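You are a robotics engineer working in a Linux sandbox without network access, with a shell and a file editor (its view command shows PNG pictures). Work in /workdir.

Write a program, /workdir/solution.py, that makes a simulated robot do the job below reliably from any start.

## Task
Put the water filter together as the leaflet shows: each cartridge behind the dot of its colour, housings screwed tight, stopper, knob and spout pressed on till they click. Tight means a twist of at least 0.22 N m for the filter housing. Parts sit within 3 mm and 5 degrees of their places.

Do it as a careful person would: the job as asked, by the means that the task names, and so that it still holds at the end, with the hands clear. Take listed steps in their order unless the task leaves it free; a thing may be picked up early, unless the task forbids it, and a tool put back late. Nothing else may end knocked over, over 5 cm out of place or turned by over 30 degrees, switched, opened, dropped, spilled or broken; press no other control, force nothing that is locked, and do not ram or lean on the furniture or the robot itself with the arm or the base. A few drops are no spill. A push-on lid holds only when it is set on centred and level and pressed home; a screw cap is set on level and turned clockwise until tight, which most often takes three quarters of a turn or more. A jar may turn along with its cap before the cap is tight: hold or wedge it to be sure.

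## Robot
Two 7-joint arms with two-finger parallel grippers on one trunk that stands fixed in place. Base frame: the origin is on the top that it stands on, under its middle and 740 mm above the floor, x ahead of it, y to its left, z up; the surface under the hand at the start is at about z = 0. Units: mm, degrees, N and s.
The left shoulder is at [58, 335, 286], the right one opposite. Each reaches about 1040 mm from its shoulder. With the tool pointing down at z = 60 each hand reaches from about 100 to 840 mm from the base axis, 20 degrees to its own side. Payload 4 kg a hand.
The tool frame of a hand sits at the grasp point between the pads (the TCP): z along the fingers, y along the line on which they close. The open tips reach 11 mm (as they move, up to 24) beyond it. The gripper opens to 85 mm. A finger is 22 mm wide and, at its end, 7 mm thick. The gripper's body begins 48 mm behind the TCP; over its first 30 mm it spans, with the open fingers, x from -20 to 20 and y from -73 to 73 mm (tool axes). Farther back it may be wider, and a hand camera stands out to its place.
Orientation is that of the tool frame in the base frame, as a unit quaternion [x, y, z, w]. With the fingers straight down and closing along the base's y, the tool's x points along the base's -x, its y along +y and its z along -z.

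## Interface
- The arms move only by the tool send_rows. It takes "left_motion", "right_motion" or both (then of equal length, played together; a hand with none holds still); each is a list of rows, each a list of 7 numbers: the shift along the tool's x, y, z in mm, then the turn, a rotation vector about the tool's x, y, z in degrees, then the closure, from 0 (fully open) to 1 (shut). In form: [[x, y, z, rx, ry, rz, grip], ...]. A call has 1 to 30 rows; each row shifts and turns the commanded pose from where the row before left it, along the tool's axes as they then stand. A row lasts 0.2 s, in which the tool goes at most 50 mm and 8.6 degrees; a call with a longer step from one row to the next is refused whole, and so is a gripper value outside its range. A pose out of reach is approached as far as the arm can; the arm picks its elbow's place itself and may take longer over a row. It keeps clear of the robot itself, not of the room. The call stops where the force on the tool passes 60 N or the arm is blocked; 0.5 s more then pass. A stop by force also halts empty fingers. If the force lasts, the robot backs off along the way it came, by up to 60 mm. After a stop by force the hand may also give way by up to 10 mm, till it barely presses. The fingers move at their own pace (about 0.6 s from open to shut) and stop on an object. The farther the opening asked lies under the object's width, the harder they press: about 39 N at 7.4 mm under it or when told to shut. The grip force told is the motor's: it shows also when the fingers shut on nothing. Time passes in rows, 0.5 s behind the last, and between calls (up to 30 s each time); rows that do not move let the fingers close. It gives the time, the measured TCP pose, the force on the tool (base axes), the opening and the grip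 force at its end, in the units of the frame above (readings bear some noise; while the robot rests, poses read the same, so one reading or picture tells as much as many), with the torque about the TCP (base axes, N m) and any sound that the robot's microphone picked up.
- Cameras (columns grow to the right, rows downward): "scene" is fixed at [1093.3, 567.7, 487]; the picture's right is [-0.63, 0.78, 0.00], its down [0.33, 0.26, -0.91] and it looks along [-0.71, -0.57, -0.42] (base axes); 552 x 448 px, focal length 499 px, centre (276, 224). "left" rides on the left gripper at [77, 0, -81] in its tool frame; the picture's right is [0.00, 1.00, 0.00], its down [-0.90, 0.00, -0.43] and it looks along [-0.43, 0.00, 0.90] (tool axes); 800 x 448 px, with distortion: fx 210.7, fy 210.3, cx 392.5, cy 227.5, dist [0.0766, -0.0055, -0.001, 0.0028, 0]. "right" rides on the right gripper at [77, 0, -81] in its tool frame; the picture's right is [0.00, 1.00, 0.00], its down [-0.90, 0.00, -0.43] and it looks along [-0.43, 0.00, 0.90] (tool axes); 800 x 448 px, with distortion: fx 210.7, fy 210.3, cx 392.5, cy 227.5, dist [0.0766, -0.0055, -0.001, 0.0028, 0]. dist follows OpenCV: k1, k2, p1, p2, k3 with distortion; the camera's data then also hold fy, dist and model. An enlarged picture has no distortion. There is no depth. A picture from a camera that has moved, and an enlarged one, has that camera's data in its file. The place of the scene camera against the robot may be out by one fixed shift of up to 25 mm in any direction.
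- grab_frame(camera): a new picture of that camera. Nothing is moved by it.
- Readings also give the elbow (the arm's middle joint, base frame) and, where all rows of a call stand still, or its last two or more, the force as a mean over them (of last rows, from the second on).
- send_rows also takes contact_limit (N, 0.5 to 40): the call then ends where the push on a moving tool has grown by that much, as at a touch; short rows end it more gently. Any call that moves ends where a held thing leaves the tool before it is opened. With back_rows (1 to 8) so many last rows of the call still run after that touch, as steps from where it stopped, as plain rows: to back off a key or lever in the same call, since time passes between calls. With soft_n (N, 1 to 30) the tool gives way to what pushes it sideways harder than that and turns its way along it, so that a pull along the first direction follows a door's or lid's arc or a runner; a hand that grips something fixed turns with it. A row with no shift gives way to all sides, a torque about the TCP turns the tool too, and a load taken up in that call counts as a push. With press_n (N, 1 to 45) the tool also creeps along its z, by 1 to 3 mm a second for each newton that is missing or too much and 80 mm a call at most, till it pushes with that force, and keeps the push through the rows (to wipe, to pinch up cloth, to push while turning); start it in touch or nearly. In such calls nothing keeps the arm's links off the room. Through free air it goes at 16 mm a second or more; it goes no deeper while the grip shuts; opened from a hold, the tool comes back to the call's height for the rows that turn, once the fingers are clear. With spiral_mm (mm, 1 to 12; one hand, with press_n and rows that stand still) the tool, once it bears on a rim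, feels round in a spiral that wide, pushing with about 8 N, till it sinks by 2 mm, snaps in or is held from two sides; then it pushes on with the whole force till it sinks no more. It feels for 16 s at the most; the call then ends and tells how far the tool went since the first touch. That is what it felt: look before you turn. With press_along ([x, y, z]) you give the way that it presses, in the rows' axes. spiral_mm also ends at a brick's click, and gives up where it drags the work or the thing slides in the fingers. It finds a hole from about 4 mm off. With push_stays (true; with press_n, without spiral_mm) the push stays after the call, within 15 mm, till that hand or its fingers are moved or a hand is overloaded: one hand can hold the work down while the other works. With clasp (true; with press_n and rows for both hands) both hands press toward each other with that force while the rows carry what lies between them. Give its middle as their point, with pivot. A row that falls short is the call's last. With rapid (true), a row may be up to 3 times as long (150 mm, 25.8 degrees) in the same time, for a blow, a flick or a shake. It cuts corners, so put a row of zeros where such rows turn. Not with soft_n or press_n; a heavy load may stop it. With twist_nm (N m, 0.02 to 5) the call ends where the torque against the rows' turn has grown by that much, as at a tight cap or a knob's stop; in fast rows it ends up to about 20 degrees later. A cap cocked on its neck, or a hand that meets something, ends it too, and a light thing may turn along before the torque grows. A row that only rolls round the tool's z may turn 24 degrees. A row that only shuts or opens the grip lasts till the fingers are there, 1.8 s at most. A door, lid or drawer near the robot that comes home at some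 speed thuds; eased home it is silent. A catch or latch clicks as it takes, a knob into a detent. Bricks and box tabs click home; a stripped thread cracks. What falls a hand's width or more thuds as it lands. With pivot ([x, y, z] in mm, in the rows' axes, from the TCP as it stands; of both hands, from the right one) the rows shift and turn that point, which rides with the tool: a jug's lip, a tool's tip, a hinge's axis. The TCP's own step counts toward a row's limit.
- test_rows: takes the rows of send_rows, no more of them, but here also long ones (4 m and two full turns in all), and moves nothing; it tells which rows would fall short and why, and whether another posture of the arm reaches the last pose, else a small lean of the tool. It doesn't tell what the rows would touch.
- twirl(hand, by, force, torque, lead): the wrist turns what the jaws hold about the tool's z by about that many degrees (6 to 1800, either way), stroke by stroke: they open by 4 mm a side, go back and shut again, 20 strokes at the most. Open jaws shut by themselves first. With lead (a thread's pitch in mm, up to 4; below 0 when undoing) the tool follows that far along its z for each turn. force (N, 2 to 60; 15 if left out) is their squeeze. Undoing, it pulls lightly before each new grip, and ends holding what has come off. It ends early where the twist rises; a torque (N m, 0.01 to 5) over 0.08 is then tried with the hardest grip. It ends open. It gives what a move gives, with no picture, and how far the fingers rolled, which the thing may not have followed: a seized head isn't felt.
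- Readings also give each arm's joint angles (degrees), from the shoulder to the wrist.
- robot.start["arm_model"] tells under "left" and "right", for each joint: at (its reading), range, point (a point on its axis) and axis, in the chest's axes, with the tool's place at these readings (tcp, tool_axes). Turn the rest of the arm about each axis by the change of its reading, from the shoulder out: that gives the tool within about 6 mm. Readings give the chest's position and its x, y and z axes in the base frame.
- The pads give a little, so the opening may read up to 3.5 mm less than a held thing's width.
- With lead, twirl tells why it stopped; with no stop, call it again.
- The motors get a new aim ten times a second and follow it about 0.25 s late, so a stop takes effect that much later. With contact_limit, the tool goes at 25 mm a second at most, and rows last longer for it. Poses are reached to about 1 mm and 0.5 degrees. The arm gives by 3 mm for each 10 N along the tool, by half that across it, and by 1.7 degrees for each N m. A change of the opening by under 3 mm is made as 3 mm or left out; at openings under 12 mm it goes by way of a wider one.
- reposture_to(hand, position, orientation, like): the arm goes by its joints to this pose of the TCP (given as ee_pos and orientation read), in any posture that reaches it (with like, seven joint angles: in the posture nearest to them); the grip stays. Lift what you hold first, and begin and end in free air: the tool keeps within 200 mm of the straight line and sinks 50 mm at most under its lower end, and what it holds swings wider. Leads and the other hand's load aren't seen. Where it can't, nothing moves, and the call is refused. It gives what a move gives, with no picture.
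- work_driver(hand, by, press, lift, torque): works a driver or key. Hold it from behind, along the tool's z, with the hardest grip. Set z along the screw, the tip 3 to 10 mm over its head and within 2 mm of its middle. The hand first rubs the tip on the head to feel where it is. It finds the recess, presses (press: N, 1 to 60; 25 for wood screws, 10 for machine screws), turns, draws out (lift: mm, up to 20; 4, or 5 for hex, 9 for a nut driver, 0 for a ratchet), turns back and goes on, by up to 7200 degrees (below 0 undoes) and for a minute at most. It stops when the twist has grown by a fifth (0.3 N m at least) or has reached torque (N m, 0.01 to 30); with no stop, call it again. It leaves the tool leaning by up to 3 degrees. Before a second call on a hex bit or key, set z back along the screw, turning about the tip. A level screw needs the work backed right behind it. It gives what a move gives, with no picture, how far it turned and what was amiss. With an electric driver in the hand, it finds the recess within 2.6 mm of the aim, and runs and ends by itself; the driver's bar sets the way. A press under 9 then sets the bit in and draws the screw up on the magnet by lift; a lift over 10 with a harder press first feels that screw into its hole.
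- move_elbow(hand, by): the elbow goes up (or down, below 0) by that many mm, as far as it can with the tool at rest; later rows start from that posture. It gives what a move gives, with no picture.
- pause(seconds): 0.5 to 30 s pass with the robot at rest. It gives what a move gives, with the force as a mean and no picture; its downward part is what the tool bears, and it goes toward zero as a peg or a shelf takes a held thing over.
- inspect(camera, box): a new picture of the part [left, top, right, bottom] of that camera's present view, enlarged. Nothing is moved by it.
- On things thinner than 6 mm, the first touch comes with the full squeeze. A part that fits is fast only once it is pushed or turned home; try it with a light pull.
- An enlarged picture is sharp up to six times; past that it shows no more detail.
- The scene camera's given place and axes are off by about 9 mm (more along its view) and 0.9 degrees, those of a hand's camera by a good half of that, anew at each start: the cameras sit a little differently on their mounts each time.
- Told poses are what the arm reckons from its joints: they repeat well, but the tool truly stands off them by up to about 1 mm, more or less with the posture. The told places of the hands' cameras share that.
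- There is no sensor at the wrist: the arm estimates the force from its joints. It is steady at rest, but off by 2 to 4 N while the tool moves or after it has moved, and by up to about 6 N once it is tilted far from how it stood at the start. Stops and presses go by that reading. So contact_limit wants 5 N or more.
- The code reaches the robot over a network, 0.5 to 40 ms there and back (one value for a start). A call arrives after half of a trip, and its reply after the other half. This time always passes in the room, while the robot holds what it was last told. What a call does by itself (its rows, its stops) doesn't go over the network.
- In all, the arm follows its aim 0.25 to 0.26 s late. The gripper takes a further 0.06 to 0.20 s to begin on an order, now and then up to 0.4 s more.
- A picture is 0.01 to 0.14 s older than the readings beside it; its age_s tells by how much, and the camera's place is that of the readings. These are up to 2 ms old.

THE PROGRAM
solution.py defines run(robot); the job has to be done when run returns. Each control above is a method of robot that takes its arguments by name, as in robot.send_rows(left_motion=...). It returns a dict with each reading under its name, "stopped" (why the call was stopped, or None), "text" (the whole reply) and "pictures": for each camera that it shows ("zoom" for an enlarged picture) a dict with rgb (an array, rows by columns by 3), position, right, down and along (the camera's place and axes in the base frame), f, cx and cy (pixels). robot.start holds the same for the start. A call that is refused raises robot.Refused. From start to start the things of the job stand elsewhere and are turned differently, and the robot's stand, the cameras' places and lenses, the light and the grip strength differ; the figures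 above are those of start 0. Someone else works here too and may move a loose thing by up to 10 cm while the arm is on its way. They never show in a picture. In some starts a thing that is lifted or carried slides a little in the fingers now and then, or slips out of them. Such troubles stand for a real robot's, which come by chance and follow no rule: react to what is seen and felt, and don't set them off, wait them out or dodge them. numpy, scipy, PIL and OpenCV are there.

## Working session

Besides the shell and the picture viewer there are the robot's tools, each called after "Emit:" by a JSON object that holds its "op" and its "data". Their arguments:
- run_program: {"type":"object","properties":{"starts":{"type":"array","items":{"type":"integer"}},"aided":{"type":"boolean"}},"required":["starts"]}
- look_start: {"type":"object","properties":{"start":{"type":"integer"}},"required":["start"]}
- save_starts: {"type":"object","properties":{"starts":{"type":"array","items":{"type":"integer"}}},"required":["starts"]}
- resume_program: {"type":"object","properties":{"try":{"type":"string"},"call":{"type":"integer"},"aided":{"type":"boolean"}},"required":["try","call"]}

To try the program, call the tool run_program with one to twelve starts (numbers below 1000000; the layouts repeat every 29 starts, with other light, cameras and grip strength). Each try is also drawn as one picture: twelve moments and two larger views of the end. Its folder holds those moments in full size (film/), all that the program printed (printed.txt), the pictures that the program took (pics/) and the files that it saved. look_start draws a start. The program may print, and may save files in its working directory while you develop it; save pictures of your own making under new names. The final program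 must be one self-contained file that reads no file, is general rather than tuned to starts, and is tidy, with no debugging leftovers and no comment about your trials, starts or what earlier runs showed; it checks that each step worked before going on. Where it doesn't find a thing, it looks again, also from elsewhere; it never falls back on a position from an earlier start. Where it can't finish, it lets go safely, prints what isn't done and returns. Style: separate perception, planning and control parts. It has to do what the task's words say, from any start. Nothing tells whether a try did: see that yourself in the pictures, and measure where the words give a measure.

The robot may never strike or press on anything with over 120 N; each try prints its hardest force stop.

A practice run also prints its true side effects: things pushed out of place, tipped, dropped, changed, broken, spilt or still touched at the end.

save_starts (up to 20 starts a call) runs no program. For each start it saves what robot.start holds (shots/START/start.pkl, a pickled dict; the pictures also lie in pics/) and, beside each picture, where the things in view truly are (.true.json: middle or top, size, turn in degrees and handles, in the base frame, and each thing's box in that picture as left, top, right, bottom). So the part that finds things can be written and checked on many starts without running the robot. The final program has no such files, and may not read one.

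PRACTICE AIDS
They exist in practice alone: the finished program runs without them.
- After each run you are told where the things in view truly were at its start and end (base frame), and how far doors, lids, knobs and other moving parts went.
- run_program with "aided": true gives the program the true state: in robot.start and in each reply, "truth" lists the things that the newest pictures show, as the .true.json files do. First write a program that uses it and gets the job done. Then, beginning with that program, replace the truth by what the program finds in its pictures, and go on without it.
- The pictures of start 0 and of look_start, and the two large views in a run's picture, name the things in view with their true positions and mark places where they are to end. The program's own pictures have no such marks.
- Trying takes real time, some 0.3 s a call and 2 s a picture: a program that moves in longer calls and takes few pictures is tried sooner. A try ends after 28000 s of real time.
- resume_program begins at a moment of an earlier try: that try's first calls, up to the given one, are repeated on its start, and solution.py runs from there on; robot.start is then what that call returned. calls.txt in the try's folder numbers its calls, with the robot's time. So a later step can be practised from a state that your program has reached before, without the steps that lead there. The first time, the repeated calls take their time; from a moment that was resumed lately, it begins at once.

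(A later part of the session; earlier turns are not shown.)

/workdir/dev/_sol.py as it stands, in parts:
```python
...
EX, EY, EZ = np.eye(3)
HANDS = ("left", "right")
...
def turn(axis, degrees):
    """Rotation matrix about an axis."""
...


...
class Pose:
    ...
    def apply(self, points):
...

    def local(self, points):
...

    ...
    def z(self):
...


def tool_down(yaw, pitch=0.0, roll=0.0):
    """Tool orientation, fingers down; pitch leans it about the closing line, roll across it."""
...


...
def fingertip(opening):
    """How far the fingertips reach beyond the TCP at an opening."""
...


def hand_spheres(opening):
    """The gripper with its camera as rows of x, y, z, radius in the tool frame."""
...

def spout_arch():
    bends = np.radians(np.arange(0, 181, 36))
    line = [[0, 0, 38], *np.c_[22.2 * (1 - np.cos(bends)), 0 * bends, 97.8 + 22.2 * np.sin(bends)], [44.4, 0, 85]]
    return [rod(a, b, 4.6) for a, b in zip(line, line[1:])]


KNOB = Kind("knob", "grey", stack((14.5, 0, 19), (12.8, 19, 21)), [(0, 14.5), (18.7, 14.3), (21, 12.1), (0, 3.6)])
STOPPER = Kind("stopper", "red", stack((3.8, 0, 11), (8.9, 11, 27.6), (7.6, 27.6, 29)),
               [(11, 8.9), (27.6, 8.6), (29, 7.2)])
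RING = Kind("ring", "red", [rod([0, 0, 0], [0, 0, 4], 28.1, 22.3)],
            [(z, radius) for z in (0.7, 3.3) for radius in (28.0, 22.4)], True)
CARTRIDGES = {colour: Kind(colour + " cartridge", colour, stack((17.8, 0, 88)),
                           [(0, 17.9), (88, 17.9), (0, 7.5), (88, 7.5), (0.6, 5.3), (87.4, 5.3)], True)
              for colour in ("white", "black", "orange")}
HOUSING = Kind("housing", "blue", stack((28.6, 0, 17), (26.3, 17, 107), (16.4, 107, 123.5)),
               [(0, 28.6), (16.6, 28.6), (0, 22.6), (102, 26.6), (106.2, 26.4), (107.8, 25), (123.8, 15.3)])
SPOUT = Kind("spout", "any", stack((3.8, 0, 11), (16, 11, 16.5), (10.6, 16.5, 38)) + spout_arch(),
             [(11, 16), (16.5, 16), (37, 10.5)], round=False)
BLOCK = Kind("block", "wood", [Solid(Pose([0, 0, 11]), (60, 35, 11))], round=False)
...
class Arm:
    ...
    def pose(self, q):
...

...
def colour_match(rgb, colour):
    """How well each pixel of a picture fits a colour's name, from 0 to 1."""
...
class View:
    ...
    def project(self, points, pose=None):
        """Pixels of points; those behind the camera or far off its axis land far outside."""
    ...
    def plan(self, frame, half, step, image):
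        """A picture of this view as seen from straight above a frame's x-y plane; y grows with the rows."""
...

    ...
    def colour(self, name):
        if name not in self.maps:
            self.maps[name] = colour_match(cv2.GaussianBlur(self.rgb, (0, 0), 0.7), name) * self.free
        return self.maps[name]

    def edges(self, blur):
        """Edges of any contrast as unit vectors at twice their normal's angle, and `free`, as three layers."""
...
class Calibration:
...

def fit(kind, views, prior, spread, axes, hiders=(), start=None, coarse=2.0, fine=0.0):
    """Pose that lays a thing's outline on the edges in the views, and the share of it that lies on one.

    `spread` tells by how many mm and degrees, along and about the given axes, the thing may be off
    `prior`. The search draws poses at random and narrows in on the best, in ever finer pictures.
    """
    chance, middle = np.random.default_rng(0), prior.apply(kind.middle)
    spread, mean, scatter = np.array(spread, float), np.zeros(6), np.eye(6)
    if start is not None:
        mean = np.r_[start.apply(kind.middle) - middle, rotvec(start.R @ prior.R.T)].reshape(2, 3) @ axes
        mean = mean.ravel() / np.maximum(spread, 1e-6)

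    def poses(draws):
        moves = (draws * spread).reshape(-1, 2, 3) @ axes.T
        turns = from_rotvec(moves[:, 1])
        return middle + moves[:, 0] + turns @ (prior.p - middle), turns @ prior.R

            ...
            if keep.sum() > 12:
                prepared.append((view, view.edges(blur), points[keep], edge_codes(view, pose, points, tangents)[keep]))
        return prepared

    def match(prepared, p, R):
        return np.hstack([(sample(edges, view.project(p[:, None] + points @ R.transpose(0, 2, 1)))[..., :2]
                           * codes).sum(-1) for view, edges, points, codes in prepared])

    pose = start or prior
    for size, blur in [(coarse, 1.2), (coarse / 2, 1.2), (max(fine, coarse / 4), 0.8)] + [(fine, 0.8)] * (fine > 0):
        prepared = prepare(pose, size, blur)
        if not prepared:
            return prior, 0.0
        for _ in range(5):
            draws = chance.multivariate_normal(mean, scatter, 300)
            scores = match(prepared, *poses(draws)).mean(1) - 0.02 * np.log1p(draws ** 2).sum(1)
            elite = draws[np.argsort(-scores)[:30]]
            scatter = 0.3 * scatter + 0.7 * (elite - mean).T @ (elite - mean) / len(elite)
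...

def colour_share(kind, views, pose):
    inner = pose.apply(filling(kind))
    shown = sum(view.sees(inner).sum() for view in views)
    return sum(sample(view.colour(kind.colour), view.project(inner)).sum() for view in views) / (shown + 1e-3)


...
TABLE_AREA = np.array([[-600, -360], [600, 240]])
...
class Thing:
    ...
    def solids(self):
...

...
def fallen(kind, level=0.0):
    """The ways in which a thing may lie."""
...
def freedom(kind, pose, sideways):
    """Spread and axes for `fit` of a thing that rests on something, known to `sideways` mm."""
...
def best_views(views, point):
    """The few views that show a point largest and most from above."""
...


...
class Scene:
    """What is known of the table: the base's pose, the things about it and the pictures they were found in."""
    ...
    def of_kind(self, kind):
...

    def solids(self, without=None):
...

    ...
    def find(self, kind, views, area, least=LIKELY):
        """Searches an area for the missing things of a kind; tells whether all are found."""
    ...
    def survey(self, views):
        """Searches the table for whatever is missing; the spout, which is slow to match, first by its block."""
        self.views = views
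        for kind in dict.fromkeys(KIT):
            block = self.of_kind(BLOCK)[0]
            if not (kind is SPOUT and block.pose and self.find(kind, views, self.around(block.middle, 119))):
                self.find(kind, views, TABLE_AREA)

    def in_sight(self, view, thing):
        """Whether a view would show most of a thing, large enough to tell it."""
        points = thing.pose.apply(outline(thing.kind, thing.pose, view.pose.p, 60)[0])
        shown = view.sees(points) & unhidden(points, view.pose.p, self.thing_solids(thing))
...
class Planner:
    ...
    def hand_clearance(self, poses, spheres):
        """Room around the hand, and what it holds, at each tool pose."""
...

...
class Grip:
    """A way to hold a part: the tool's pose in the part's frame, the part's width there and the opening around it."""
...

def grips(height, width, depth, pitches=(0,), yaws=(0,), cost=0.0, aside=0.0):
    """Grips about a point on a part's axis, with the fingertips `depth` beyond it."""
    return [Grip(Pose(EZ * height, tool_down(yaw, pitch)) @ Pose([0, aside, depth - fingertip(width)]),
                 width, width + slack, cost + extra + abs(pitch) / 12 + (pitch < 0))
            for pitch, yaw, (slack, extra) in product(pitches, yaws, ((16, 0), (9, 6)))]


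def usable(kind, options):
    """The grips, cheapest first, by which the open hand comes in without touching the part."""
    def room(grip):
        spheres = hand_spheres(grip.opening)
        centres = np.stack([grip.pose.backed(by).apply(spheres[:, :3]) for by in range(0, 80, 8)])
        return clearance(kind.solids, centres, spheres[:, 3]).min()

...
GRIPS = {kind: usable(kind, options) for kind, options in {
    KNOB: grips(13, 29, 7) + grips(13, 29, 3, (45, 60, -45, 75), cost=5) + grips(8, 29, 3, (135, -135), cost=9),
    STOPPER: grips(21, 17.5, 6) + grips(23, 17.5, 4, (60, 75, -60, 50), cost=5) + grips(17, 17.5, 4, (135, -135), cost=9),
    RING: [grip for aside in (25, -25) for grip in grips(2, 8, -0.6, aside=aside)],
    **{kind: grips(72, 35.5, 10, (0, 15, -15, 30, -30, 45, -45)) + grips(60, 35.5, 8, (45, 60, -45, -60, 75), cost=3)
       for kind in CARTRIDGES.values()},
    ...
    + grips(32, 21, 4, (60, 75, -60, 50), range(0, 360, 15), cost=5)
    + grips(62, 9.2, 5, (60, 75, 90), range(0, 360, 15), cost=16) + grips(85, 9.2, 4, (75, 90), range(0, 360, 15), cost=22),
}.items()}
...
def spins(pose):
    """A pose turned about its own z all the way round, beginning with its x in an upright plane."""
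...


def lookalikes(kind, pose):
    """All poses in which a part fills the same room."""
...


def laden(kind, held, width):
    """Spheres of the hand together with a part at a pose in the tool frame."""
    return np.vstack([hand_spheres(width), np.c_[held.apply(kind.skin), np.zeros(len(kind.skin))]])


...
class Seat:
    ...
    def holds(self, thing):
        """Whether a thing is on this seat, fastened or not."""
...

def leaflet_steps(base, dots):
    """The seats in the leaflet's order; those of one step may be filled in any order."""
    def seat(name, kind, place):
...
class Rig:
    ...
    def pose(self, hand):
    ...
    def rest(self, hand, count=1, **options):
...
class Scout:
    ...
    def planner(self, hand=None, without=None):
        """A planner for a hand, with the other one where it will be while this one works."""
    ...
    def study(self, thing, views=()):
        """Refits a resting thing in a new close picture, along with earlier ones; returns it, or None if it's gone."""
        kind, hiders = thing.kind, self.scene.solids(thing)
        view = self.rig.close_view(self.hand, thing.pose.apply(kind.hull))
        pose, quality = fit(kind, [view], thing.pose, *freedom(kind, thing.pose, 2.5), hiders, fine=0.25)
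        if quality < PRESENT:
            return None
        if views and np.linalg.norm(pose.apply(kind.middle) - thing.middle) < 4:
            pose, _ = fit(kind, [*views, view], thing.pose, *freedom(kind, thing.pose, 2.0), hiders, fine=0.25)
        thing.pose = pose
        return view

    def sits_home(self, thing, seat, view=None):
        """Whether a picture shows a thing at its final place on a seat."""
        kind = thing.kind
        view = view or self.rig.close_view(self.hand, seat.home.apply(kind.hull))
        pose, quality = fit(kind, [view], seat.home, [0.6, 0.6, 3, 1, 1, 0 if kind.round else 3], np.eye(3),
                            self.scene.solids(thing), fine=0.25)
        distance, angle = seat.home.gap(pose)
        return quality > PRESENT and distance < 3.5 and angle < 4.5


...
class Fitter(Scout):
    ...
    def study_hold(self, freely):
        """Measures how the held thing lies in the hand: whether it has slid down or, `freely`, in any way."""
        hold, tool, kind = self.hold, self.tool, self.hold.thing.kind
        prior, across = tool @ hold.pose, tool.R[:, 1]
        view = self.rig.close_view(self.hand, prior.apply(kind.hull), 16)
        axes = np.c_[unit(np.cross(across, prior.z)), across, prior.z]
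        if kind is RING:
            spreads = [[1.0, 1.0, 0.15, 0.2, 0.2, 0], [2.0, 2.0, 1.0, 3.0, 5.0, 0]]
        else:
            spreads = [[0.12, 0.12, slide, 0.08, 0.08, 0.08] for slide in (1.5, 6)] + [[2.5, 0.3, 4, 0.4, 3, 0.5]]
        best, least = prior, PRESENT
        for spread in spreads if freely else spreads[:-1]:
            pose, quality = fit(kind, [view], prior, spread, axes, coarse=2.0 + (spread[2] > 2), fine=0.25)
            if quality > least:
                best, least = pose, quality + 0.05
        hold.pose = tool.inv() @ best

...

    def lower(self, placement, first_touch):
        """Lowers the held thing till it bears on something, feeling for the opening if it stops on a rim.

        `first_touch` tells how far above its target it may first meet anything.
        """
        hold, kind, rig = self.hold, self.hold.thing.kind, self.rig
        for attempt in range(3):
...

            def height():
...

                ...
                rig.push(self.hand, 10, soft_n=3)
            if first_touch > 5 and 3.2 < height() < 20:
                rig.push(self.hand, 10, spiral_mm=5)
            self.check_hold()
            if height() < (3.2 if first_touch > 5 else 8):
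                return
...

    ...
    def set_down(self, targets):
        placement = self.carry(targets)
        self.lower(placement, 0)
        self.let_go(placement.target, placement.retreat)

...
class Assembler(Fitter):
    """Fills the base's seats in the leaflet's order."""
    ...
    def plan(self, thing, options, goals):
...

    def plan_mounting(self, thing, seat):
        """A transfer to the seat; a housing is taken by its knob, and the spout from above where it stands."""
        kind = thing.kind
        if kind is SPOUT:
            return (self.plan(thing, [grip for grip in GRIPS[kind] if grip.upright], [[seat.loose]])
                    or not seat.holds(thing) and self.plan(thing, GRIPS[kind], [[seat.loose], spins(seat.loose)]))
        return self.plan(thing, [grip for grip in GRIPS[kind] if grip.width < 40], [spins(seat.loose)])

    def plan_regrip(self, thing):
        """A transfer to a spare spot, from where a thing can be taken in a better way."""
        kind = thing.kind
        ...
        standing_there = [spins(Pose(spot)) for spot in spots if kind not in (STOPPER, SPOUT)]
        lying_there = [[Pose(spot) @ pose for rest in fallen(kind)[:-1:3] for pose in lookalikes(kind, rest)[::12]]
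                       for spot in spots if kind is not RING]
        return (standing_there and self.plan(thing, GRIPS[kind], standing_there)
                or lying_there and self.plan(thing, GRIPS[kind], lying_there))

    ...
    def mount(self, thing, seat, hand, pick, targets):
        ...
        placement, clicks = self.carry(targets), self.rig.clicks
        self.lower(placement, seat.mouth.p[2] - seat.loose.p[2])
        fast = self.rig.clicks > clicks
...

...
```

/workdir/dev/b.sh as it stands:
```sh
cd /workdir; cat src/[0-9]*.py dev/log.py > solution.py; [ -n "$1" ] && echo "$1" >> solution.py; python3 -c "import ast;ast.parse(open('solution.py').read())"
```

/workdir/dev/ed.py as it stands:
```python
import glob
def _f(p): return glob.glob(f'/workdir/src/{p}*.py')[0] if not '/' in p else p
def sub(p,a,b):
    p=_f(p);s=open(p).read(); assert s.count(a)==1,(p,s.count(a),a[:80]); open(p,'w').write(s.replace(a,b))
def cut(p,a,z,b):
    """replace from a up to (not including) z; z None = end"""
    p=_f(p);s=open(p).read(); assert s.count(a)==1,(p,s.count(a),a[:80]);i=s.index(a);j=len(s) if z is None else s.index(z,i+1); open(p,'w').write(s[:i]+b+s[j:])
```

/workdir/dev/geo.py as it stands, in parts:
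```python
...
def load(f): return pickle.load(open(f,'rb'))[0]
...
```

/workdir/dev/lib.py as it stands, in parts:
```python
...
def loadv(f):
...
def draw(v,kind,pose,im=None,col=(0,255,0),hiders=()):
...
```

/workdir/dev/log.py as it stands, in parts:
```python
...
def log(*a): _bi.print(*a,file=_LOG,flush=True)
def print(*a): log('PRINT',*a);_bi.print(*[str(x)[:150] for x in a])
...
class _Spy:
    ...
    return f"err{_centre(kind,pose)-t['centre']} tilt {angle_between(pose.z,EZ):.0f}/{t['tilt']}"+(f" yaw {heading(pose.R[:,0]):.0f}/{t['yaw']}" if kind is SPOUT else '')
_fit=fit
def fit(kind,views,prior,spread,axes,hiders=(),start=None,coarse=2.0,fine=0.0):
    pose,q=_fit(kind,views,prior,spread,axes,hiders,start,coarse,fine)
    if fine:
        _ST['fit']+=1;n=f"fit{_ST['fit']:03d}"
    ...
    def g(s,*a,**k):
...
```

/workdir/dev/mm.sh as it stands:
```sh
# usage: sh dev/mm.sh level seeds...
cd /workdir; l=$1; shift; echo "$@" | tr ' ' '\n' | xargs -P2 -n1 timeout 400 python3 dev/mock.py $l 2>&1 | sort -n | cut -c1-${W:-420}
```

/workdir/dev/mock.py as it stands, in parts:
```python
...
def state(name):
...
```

```bash
cd /workdir; cat > dev/e1.py <<'EOF'
from ed import *
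sub('20','''        if name not in self.maps:
            self.maps[name] = colour_match(cv2.GaussianBlur(self.rgb, (0, 0), 0.7), name) * self.free
        return self.maps[name]
''','''        if self.maps.get("colour's name") != name:
            self.maps["colour"] = colour_match(cv2.GaussianBlur(self.rgb, (0, 0), 0.7), name) * self.free
            self.maps["colour's name"] = name
        return self.maps["colour"]
''')
sub('23','''                self.find(kind, views, TABLE_AREA)

''','''                self.find(kind, views, TABLE_AREA)
        for view in views:
            view.maps.clear()

''')
EOF
PYTHONPATH=dev python3 dev/e1.py; grep -n -A32 "advance stopper" runs/019_start92/log.txt | grep -v "#.*\(repo\|send\).*w[0-9.]* *\(\[.*\)\?$" | cut -c1-170 | head -50; grep find runs/019_start88/log.txt runs/019_start103/log.txt -h| cut -c1-150; cat dev/showfit.py
```

```text
116:> advance stopper
117- > plan stopper
118- < plan right cost 3 gripcost 0 z[0.0, 0.0, -1.0] open 33.5 in[ 0. -0. 70.] lift[ 0.  0. 40.] q[ 68.  22. -11. 120.   7.  38. -39.] to [291.9 170.   20.1] cpu 0
119- > take stopper
123-   fit007 stopper v1 q0.38 d[ 7.3  8.6 -0.1] r[-0.  0.  0.] err[6.9 8.7 0.5] tilt 0/0
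124-PRINT stopper: the stopper is a little off where it was
125-> put_away
126- > back_off
127:> advance stopper
128- > plan stopper
129- < plan right cost 8 gripcost 6 z[0.0, 0.0, -1.0] open 26.5 in[ 0.  0. 70.] lift[ 0.  0. 40.] q[ 67.  23. -11. 118.   7.  39. -38.] to [291.9 170.   20.1] cpu 1
130- > take stopper
134-   fit008 stopper v1 q0.39 d[-0.3 -2.7 -0. ] r[-0.  0. -0.] err[6.5 6.  0.5] tilt 0/0
136-    #109 242s send r [145.4, 14.4, 75.1] F[0.3, 1.2, 0.5] w26.2 {'contact_limit': 8.0}    
137-    #110 244s send r [145.4, 14.4, 59.5] F[0.8, 2.5, -1.2] w26.2 {'contact_limit': 8.0}    
138-    #111 245s send r [144.7, 14.4, 51.4] F[-0.6, 2.4, 1.3] w26.2 {'contact_limit': 8.0}    
139-   fit009 stopper v1 q0.73 d[-6.6 -7.2  0.1] r[-0.  0. -0.] err[-0.  -1.2  0.6] tilt 0/0
140-PRINT stopper: the stopper is a little off where it was
141-> put_away
142- > back_off
143-    #113 248s send r [145.3, 14.5, 91.7] F[-0.7, 1.0, -0.9] w26.2 {'contact_limit': 20}    
144:> advance stopper
145- > plan stopper
146- < plan right cost 2 gripcost 0 z[0.0, 0.0, -1.0] open 33.5 in[ 0.1  0.1 70. ] lift[ 0.  0. 40.] q[ 68.  22. -11. 120.   7.  38. -39.] to [291.9 170.   20.1] cpu 1
147- > take stopper
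151-   fit010 stopper v1 q0.89 d[ 0.2  0.1 -0.1] r[ 0. -0. -0.] err[ 0.1 -1.1  0.6] tilt 0/0
153-    #120 256s send r [138.7, 7.3, 74.8] F[-0.8, 2.4, 2.0] w33.2 {'contact_limit': 8.0}    
154-    #121 258s send r [138.9, 7.3, 59.2] F[-1.8, 2.6, 1.4] w33.2 {'contact_limit': 8.0}    
155-    #122 259s send r [138.9, 7.3, 52.4] F[-2.3, 1.7, 0.5] w33.2 {'contact_limit': 8.0}    
156-   fit011 stopper v1 q0.76 d[-0.1  0.  -0. ] r[ 0.  0. -0.] err[ 0.  -1.1  0.6] tilt 0/0
157-   fit012 stopper v2 q0.83 d[-0.1  0.   0. ] r[ 0. -0. -0.] err[ 0.1 -1.   0.6] tilt 0/0
160- > lift
161-    #126 264s send r [138.9, 7.5, 66.0] F[-0.4, 1.2, -0.9] w17.5 {'contact_limit': 8.0}    
163- < lift True cpu 0
164- > carry
167- > lower
168-   fit013 stopper v1 q0.61 d[-0.   0.5  0.3] r[ 0.  0. -0.] err[-0.2 -1.   0.8] tilt 0/0
169-   fit014 stopper v1 q0.56 d[0.  0.1 0.3] r[ 0.  0. -0.] err[-0.4 -0.8  0.8] tilt 0/0
171-    #132 271s send r [291.0, 170.8, 91.9] F[-0.6, 2.0, 1.4] w17.5 {'contact_limit': 8.0}    
172-    #133 272s send r [291.2, 170.9, 77.6] F[-0.7, 0.4, -0.7] w17.5 {'contact_limit': 8.0}    
173-    #134 276s send r [291.1, 170.4, 61.8] F[-0.8, 0.7, 1.6] w17.5 {'contact_limit': 8.0} stopped in row 11 (right hand): TOUCH   
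174- > let_go
   find leaflet [(0.94, [452.0, -266.0, 134.0], 0)] cpu 3
   find block [(0.82, [306.0, 110.0, 11.0], 0)] cpu 10
   find board [(0.62, [684.0, 102.0, 9.0], 0)] cpu 18
   find housing [(0.8, [278.0, 9.0, 62.0], 0), (0.76, [156.0, -1.0, 62.0], 0), (0.75, [274.0, -84.0, 62.0], 0)] cpu 2
   find white cartridge [(0.79, [714.0, -39.0, 44.0], 0)] cpu 2
   find black cartridge [(0.78, [736.0, -112.0, 44.0], 0)] cpu 85
   find orange cartridge [(0.84, [935.0, 83.0, 44.0], 0)] cpu 1
   find ring [(0.69, [606.0, 96.0, 19.0], 0), (0.64, [684.0, 103.0, 19.0], 0), (0.62, [763.0, 109.0, 19.0], 0)] cpu 4
   find stopper [(0.64, [341.0, 106.0, 26.0], 0)] cpu 1
   find spout [(0.52, [255.0, 118.0, 73.0], 0)] cpu 4
   find knob [(0.76, [500.0, 90.0, 11.0], 0)] cpu 3
   find leaflet [(0.9, [369.0, -248.0, 134.0], 0)] cpu 3
   find block [(0.66, [428.0, 212.0, 11.0], 0)] cpu 9
   find board [(0.57, [637.0, 137.0, 9.0], 0)] cpu 18
   find housing [(0.77, [228.0, -60.0, 62.0], 0), (0.7, [123.0, -68.0, 62.0], 0), (0.7, [339.0, 104.0, 62.0], 0)] cpu 2
   find white cartridge [(0.79, [687.0, 45.0, 44.0], 0)] cpu 2
   find black cartridge [(0.82, [655.0, -123.0, 44.0], 0)] cpu 81
   find orange cartridge [(0.63, [755.0, 31.0, 44.0], 0)] cpu 1
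   find ring [(0.71, [559.0, 141.0, 19.0], 0), (0.66, [638.0, 137.0, 19.0], 0), (0.62, [715.0, 133.0, 19.0], 0)] cpu 4
   find stopper [(0.69, [461.0, 222.0, 25.0], 0)] cpu 1
   find spout [(0.61, [334.0, 201.0, 12.0], 96)] cpu 23
   find knob [(0.76, [428.0, 122.0, 11.0], 0)] cpu 2
import sys;sys.path.insert(0,'dev')
from lib import *
K={k.name:k for k in KIT}
ims=[]
for a in sys.argv[1:]:
    r,n=a.split(':');v=loadv(f'runs/{r}/fit{int(n):03d}');k=K[v.d['kind']]
    im=draw(v,k,Pose(*v.d['prior']),col=(0,0,255));draw(v,k,Pose(*v.d['result']),im)
    im[v.free<.5]=im[v.free<.5]*.6+np.array([40,0,40])
    s=420/max(im.shape[:2]);ims.append(cv2.copyMakeBorder(x:=cv2.resize(im,None,fx=s,fy=s,interpolation=cv2.INTER_AREA),0,420-x.shape[0],0,4,0))
rows=[np.hstack(ims[i:i+4]) for i in range(0,len(ims),4)];w=max(r.shape[1] for r in rows)
cv2.imwrite('dev/o/m.png',np.vstack([np.pad(r,((0,0),(0,w-r.shape[1]),(0,0))) for r in rows]))
```

```bash
cd /workdir; python3 dev/showfit.py 019_start92:7 019_start92:8 019_start92:9 019_start92:10 019_start92:11 019_start92:89
```

```text
(no output)
```

View /workdir/dev/o/m.png

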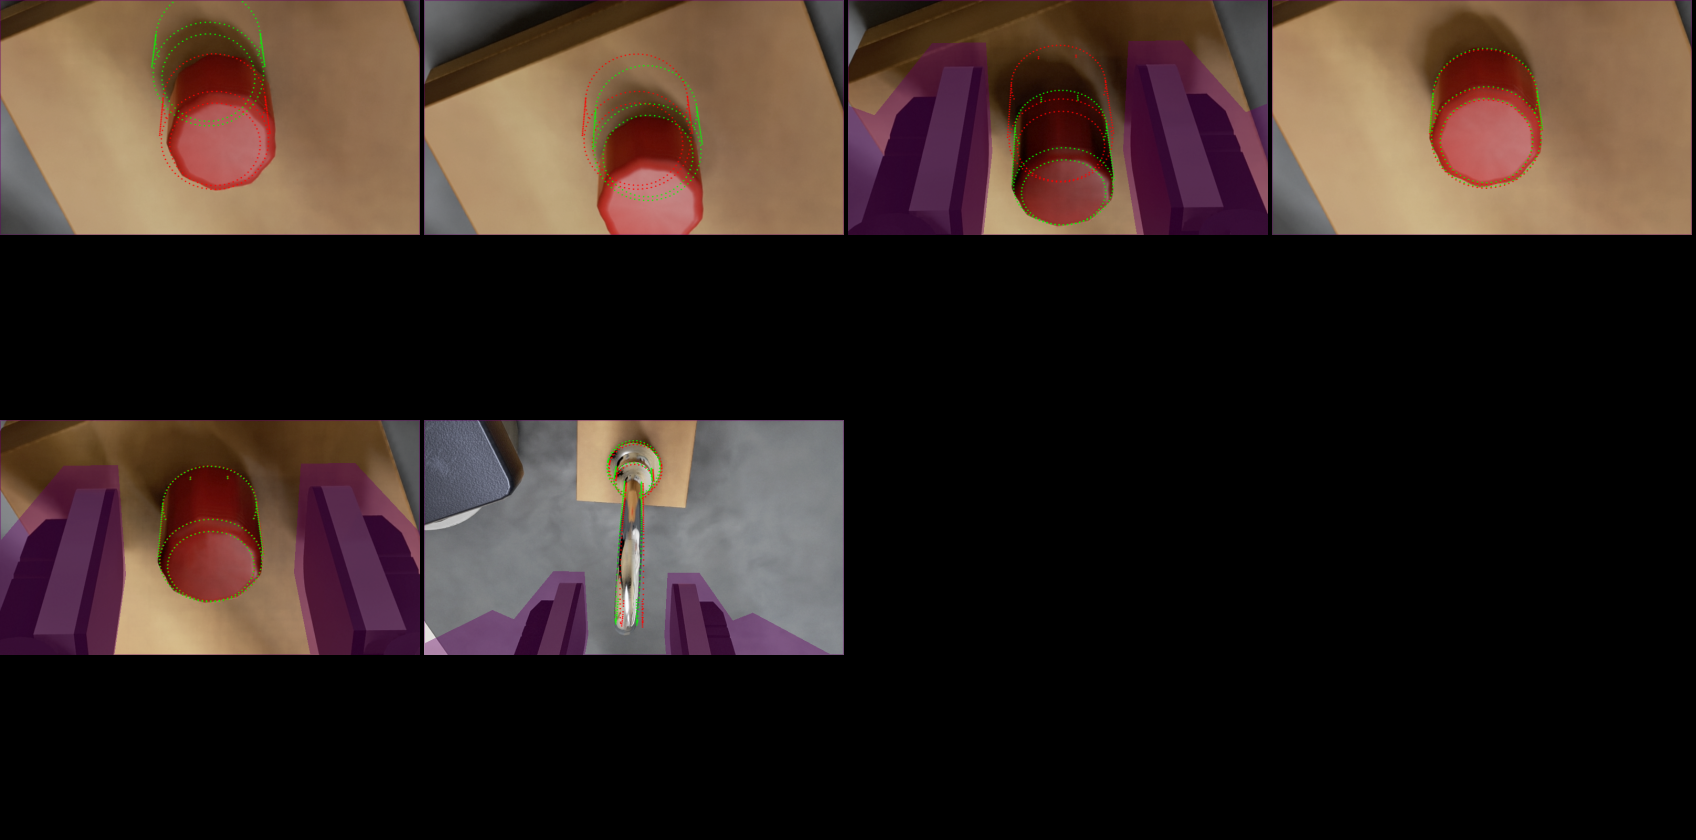

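```bash
cd /workdir; grep -A40 -m1 "advance knob" runs/019_start88/log.txt | grep -v "#.*\(repo\|send\).*w[0-9.]* *\(\[.*\)\?$" | cut -c1-170; cat > dev/t22.py <<'EOF'
import sys;sys.path.insert(0,'dev')
from dbg import *
def world(d):
    W=pickle.load(open(d+'/world.pkl','rb'));L=int(d.split('start')[1])%29
    st=pickle.load(open(f'shots/{L}/start.pkl','rb'));st.update(W['start']);A=Assembler(type('R',(),dict(start=st))())
    A.scene=S=Scene(Pose(*W['base']));A.hand=W['hand']
    for h in HANDS: A.rig.state[h+'_joint angles']=W['joints'][h]
    for t,(n,p) in zip(S.things,W['things']): t.pose=p and Pose(*p)
    S.views=[loadv(f) for f in sorted(glob.glob(d+'/wide*.pkl'))];A.steps=leaflet_steps(S.base,list(CARTRIDGES));return A
if __name__=='__main__':
    A=world('runs/019_start103');S=A.scene;t=S.of_kind(SPOUT)[0];b=S.of_kind(BLOCK)[0];print(t.pose.p,t.pose.R,b.pose.local(t.pose.apply([[0,0,z] for z in(0,14,32,62,85,120)])))
    v=best_views(S.views,t.middle)[:2];ims=[]
    for x in v:
        im=draw(x,SPOUT,t.pose);draw(x,BLOCK,b.pose,im,(0,0,255));c=x.project(t.middle).astype(int);ims.append(cv2.resize(np.pad(im,((80,80),(80,80),(0,0)))[c[1]+20:c[1]+140,c[0]+20:c[0]+140],None,fx=3.5,fy=3.5))
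    cv2.imwrite('dev/o/m.png',np.hstack(ims))
    P=A.planner('left',t)
    R=[(P.hand_clearance([t.pose@g.pose],hand_spheres(g.opening))[0],P.hand_clearance([t.pose@g.pose],hand_spheres(g.width))[0],(t.pose@g.pose).z[2],g.width,g.opening,g.pose.p[2]) for g in GRIPS[SPOUT] if (t.pose@g.pose).z[2]<-.5]
    print(np.array(sorted(R,key=lambda r:-min(r[:2]))[:8]))
EOF
python3 dev/t22.py
```

```text
> advance knob
 > plan knob
 < plan right cost 5 gripcost 0 z[0.0, 0.0, -1.0] open 45 in[-0.  0. 70.] lift[ 0.  0. 40.] q[ 44.  51.  -0.  65.   0.  63. 121.] to [365.4   0.9  31.1] cpu 1
 > take knob
   fit001 knob v1 q0.67 d[ 0.4  0.5 -0.2] r[-0.   0.1  0. ] err[ 0.9  0.7 -0.6] tilt 0/0
    #64 141s send r [498.5, 90.9, 55.1] F[2.3, -0.3, 0.9] w45.2 {'contact_limit': 8.0}    
    #65 143s send r [499.3, 91.9, 39.1] F[-0.3, -1.0, 0.7] w45.2 {'contact_limit': 8.0}    
    #66 144s send r [499.5, 90.6, 31.1] F[0.8, 0.0, 0.3] w45.2 {'contact_limit': 8.0}    
   fit002 knob v1 q0.04 d[ 0.5 -6.2  0.1] r[-0. -0. -0.] err[-42.5 -79.5  -0.5] tilt 0/0
PRINT knob: the knob is not where it was
> put_away
 > back_off
    #68 146s send r [499.2, 90.5, 61.3] F[0.2, -0.3, -1.5] w45.2 {'contact_limit': 20}    
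> advance stopper
 > plan stopper
 < plan right cost 3 gripcost 0 z[0.0, 0.0, -1.0] open 33.5 in[-0.  0. 70.] lift[ 0.  0. 40.] q[ 52.  39.  -8.  87.   6.  55. 133.] to [570.4   7.8  20.1] cpu 1
 > take stopper
   fit003 stopper v1 q0.70 d[ 0.1  0.3 -0.1] r[-0. -0. -0.] err[0.4 0.4 0.5] tilt 0/0
    #75 154s send r [340.2, 106.9, 75.6] F[0.1, 1.2, 0.6] w33.1 {'contact_limit': 8.0}    
    #76 156s send r [340.6, 106.3, 59.9] F[0.0, 0.2, -0.1] w33.1 {'contact_limit': 8.0}    
    #77 157s send r [340.3, 106.9, 51.4] F[0.5, -0.4, -0.1] w33.1 {'contact_limit': 8.0}    
   fit004 stopper v1 q0.69 d[0.1 0.3 0.2] r[-0. -0. -0.] err[0.4 0.8 0.8] tilt 0/0
   fit005 stopper v2 q0.67 d[0.1 0.2 0.2] r[-0.  0. -0.] err[0.4 0.6 0.8] tilt 0/0
 > lift
    #81 162s send r [340.7, 106.1, 66.0] F[0.2, 1.6, -2.2] w17.5 {'contact_limit': 8.0}    
 < lift True cpu 0
 > carry
 > lower
[355.79 141.3   18.13] [[-1.    0.02 -0.09]
 [-0.09  0.11  0.99]
 [ 0.03  0.99 -0.11]] [[ 88.56  48.84  18.16]
 [ 86.    35.17  16.58]
 [ 82.72  17.59  14.55]
 [ 77.24 -11.72  11.18]
 [ 73.04 -34.18   8.59]
 [ 66.65 -68.37   4.65]]
[[-0.19  1.43 -0.82 21.   30.   37.39]
 [-0.19  3.46 -0.97  9.2  18.2  62.  ]
 [-0.39  1.6  -0.87  9.2  18.2  62.  ]
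 [-0.45  3.78 -0.9  21.   30.   37.39]
 [-0.48  1.7  -0.9   9.2  18.2  67.2 ]
 [-0.7   2.89 -0.78 21.   30.   42.41]
 [-0.7   2.89 -0.78 21.   30.   42.41]
 [-1.17  0.52 -0.93 21.   30.   37.39]]
```

View /workdir/dev/o/m.png

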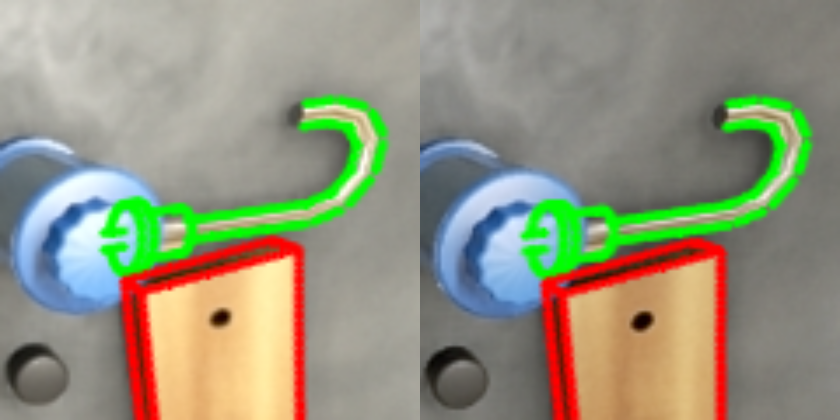

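```bash
cd /workdir; cat > dev/e1.py <<'EOF'
from ed import *
sub('32','''def grips(height, width, depth, pitches=(0,), yaws=(0,), cost=0.0, aside=0.0):
    """Grips about a point on a part's axis, with the fingertips `depth` beyond it."""
    return [Grip(Pose(EZ * height, tool_down(yaw, pitch)) @ Pose([0, aside, depth - fingertip(width)]),
                 width, width + slack, cost + extra + abs(pitch) / 12 + (pitch < 0))
            for pitch, yaw, (slack, extra) in product(pitches, yaws, ((16, 0), (9, 6)))]
''','''def grips(height, width, depth, pitches=(0,), yaws=(0,), cost=0.0, aside=0.0):
    """Grips about a point on a part's axis, with the fingertips `depth` beyond it."""
    return [Grip(Pose(EZ * height, tool_down(yaw, pitch)) @ Pose([0, aside, depth - fingertip(width)]),
                 width, width + slack, cost + extra + abs(pitch) / 12 + (pitch < 0))
            for pitch, yaw, (slack, extra) in product(pitches, yaws, ((16, 0), (9, 6), (5.5, 25)))]


def arch_grips():
    """Grips across the bend of the spout's tube, for a spout that lies too close to something for any other."""
    bends = [Pose([ARCH_RADIUS, 0, ARCH_HEIGHT], turn(EY, angle)) @ Pose(-ARCH_RADIUS * EX) for angle in (54, 90, 126)]
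    return [replace(grip, pose=bend @ grip.pose) for bend in bends
            for grip in grips(0, 9.2, 3, (90,), (60, 75, 90, 105, 120, 240, 255, 270, 285, 300), cost=24)]
''')
sub('32','''    + grips(62, 9.2, 5, (60, 75, 90), range(0, 360, 15), cost=16) + grips(85, 9.2, 4, (75, 90), range(0, 360, 15), cost=22),''',
'''    + grips(62, 9.2, 5, (60, 75, 90), range(0, 360, 15), cost=16) + arch_grips(),''')
sub('11','''def spout_arch():
    bends = np.radians(np.arange(0, 181, 36))
    line = [[0, 0, 38], *np.c_[22.2 * (1 - np.cos(bends)), 0 * bends, 97.8 + 22.2 * np.sin(bends)], [44.4, 0, 85]]
''','''ARCH_RADIUS, ARCH_HEIGHT = 22.2, 97.8


def spout_arch():
    bends = np.radians(np.arange(0, 181, 36))
    arch = ARCH_RADIUS * np.c_[1 - np.cos(bends), 0 * bends, np.sin(bends)] + ARCH_HEIGHT * EZ
    line = [[0, 0, 38], *arch, [2 * ARCH_RADIUS, 0, 85]]
''')
cut('50','        lying_there = [[','        return (standing_there','''        lying_there = [[Pose(spot) @ pose for pose in laid_flat(kind)] for spot in spots if kind is not RING]
''')
sub('32','''def laden(kind''','''def laid_flat(kind):
    """The poses in which a part that is held from above can be laid on the table."""
    rests = fallen(kind)
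    return [pose for rest in rests if abs(rest.z[2] - rests[0].z[2]) < 0.01 for pose in lookalikes(kind, rest)[::12]]


def laden(kind''')
sub('22','''def colour_share(''','''def fit_closely(kind, views, prior, spread, axes, hiders=()):
    """Like `fit`, for close views: the better of a wide search and of one that stays by the nearest edges."""
    return max((fit(kind, views, prior, spread, axes, hiders, coarse, 0.25) for coarse in (0.9, 2.2)),
               key=lambda result: result[1])


def colour_share(''')
sub('22','def fit(kind, views, prior, spread, axes, hiders=(), start=None, coarse=2.0, fine=0.0):','def fit(kind, views, prior, spread, axes, hiders, coarse, fine=0.0):')
cut('22','    if start is not None:','\n    def poses(draws)','')
sub('22','    pose = start or prior\n','    pose = prior\n')
sub('41','''fit(kind, [view], thing.pose, *freedom(kind, thing.pose, 2.5), hiders, fine=0.25)''','''fit_closely(kind, [view], thing.pose, *freedom(kind, thing.pose, 2.5), hiders)''')
sub('41','''fit(kind, [*views, view], thing.pose, *freedom(kind, thing.pose, 2.0), hiders, fine=0.25)''','''fit_closely(kind, [*views, view], pose, *freedom(kind, pose, 2.0), hiders)''')
sub('41','''        pose, quality = fit(kind, [view], seat.home, [0.6, 0.6, 3, 1, 1, 0 if kind.round else 3], np.eye(3),
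                            self.scene.solids(thing), fine=0.25)''','''        pose, quality = fit_closely(kind, [view], seat.home, [0.6, 0.6, 3, 1, 1, 0 if kind.round else 3], np.eye(3),
                                    self.scene.solids(thing))''')
sub('42','''fit(kind, [view], prior, spread, axes, coarse=2.0 + (spread[2] > 2), fine=0.25)''','''fit_closely(kind, [view], prior, spread, axes)''')
sub('/workdir/dev/log.py','''_fit=fit
def fit(kind,views,prior,spread,axes,hiders=(),start=None,coarse=2.0,fine=0.0):
    pose,q=_fit(kind,views,prior,spread,axes,hiders,start,coarse,fine)
    if fine:''','''_fit=fit_closely
def fit_closely(kind,views,prior,spread,axes,hiders=()):
    pose,q=_fit(kind,views,prior,spread,axes,hiders)
    if True:''')
EOF
PYTHONPATH=dev python3 dev/e1.py; cat > dev/t23.py <<'EOF'
import sys;sys.path.insert(0,'dev')
from t22 import *
print({k.name:len(g) for k,g in GRIPS.items()})
A=world('runs/019_start103');S=A.scene;t=S.of_kind(SPOUT)[0]
for k,st in zip((KNOB,STOPPER),A.steps[0]): S.of_kind(k)[0].pose=st.home
for x,st in zip(S.of_kind(HOUSING),A.steps[3]): x.pose=st.home
for r in A.plan_mounting(t,A.steps[4][0]),A.plan_regrip(t):
    print(r and (r[0],r[1].cost,r[1].grip.pose.p,r[1].grip.opening,r[2][0].p))
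v=loadv('runs/019_start92/fit007');p=Pose(*v.d['prior']);P,q=fit_closely(STOPPER,[v],p,v.d['spread'],v.d['axes']);print(P.p-p.p,q)
EOF
time python3 dev/t23.py; python3 dev/t21.py runs/019_start90 | tail -1
```

```text
{'knob': 21, 'stopper': 21, 'ring': 6, 'white cartridge': 36, 'black cartridge': 36, 'orange cartridge': 36, 'housing': 60, 'spout': 490}
('right', np.float64(41.941733655245315), array([ 35.25,  22.1 , 115.76]), 25.2, array([315.52, -63.16,  20.01]))
('right', np.float64(39.56292396966676), array([ 22.2,  22.1, 120. ]), 25.2, array([178.74, 158.26,  17.65]))
[ 0.65 -0.98 -0.04] 0.8962925672531128
knob [(0.79, [286.0, 200.0, 10.0])] 2s (369, 369)
real	0m4.725s
user	0m4.517s
sys	0m0.135s
```

```bash
cd /workdir; cat > dev/e1.py <<'EOF'
from ed import *
cut('50','    def plan_mounting','    def plan_regrip','''    def plan_mounting(self, thing, seat):
        """A transfer to the seat; a housing is taken by its knob, the spout from above or else by its collar."""
        options = GRIPS[thing.kind]
        if thing.kind is SPOUT:
            by_collar = [grip for grip in options if grip.width > 15]
            return (self.plan(thing, [grip for grip in options if grip.upright], [[seat.loose]])
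                    or not seat.holds(thing) and self.plan(thing, by_collar, [[seat.loose], spins(seat.loose)]))
        return self.plan(thing, [grip for grip in options if grip.width < 40], [spins(seat.loose)])

''')
sub('42','''    def lower(self, placement, first_touch):
        """Lowers the held thing till it bears on something, feeling for the opening if it stops on a rim.

        `first_touch` tells how far above its target it may first meet anything.
        """''','''    def lower(self, placement, first_touch, tolerance):
        """Lowers the held thing till it bears on something, feeling for the opening if it stops on a rim.

        `first_touch` tells how far above its target it may first meet anything, `tolerance` how far it may stay.
        """''')
sub('42','if first_touch > 5 and 3.2 < height() < 20:','if first_touch > 5 and tolerance < height() < 20:')
sub('42','if height() < (3.2 if first_touch > 5 else 8):','if height() < tolerance:')
sub('42','''        self.lower(placement, 0)
''','''        self.lower(placement, 0, 8 if abs(placement.target.z[2]) > 0.9 else 30)
''')
sub('50','''seat.mouth.p[2] - seat.loose.p[2])''','''seat.mouth.p[2] - seat.loose.p[2], 8 if kind is RING else 3.2)''')
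EOF
PYTHONPATH=dev python3 dev/e1.py; V=8 sh dev/mm.sh 0 16 12; sh dev/b.sh
```

```text
  plan spout [230. 165.  12.] [ 0.9 -0.4 -0.1] -> None cpu 0
  plan spout [318. 157.  15.] [ 0.7 -0.7 -0.1] -> None cpu 0
  plan spout [344. 193.  12.] [-0.1  1.  -0.1] -> None cpu 0
  plan spout [344. 193.  12.] [-0.1  1.  -0.1] -> None cpu 0
  plan spout [344. 193.  12.] [-0.1  1.  -0.1] -> left cost 43 grip [  9.  22. 116.] [-0. -1.  0.] q[  36.   21.   39.  136.  -38.   34. -116.] to [179. 159.  18.] [ 1.   0.  -0.1] cpu 1
12 OK 619s n318 cpu27 
16 OK 634s n335 cpu30 
```

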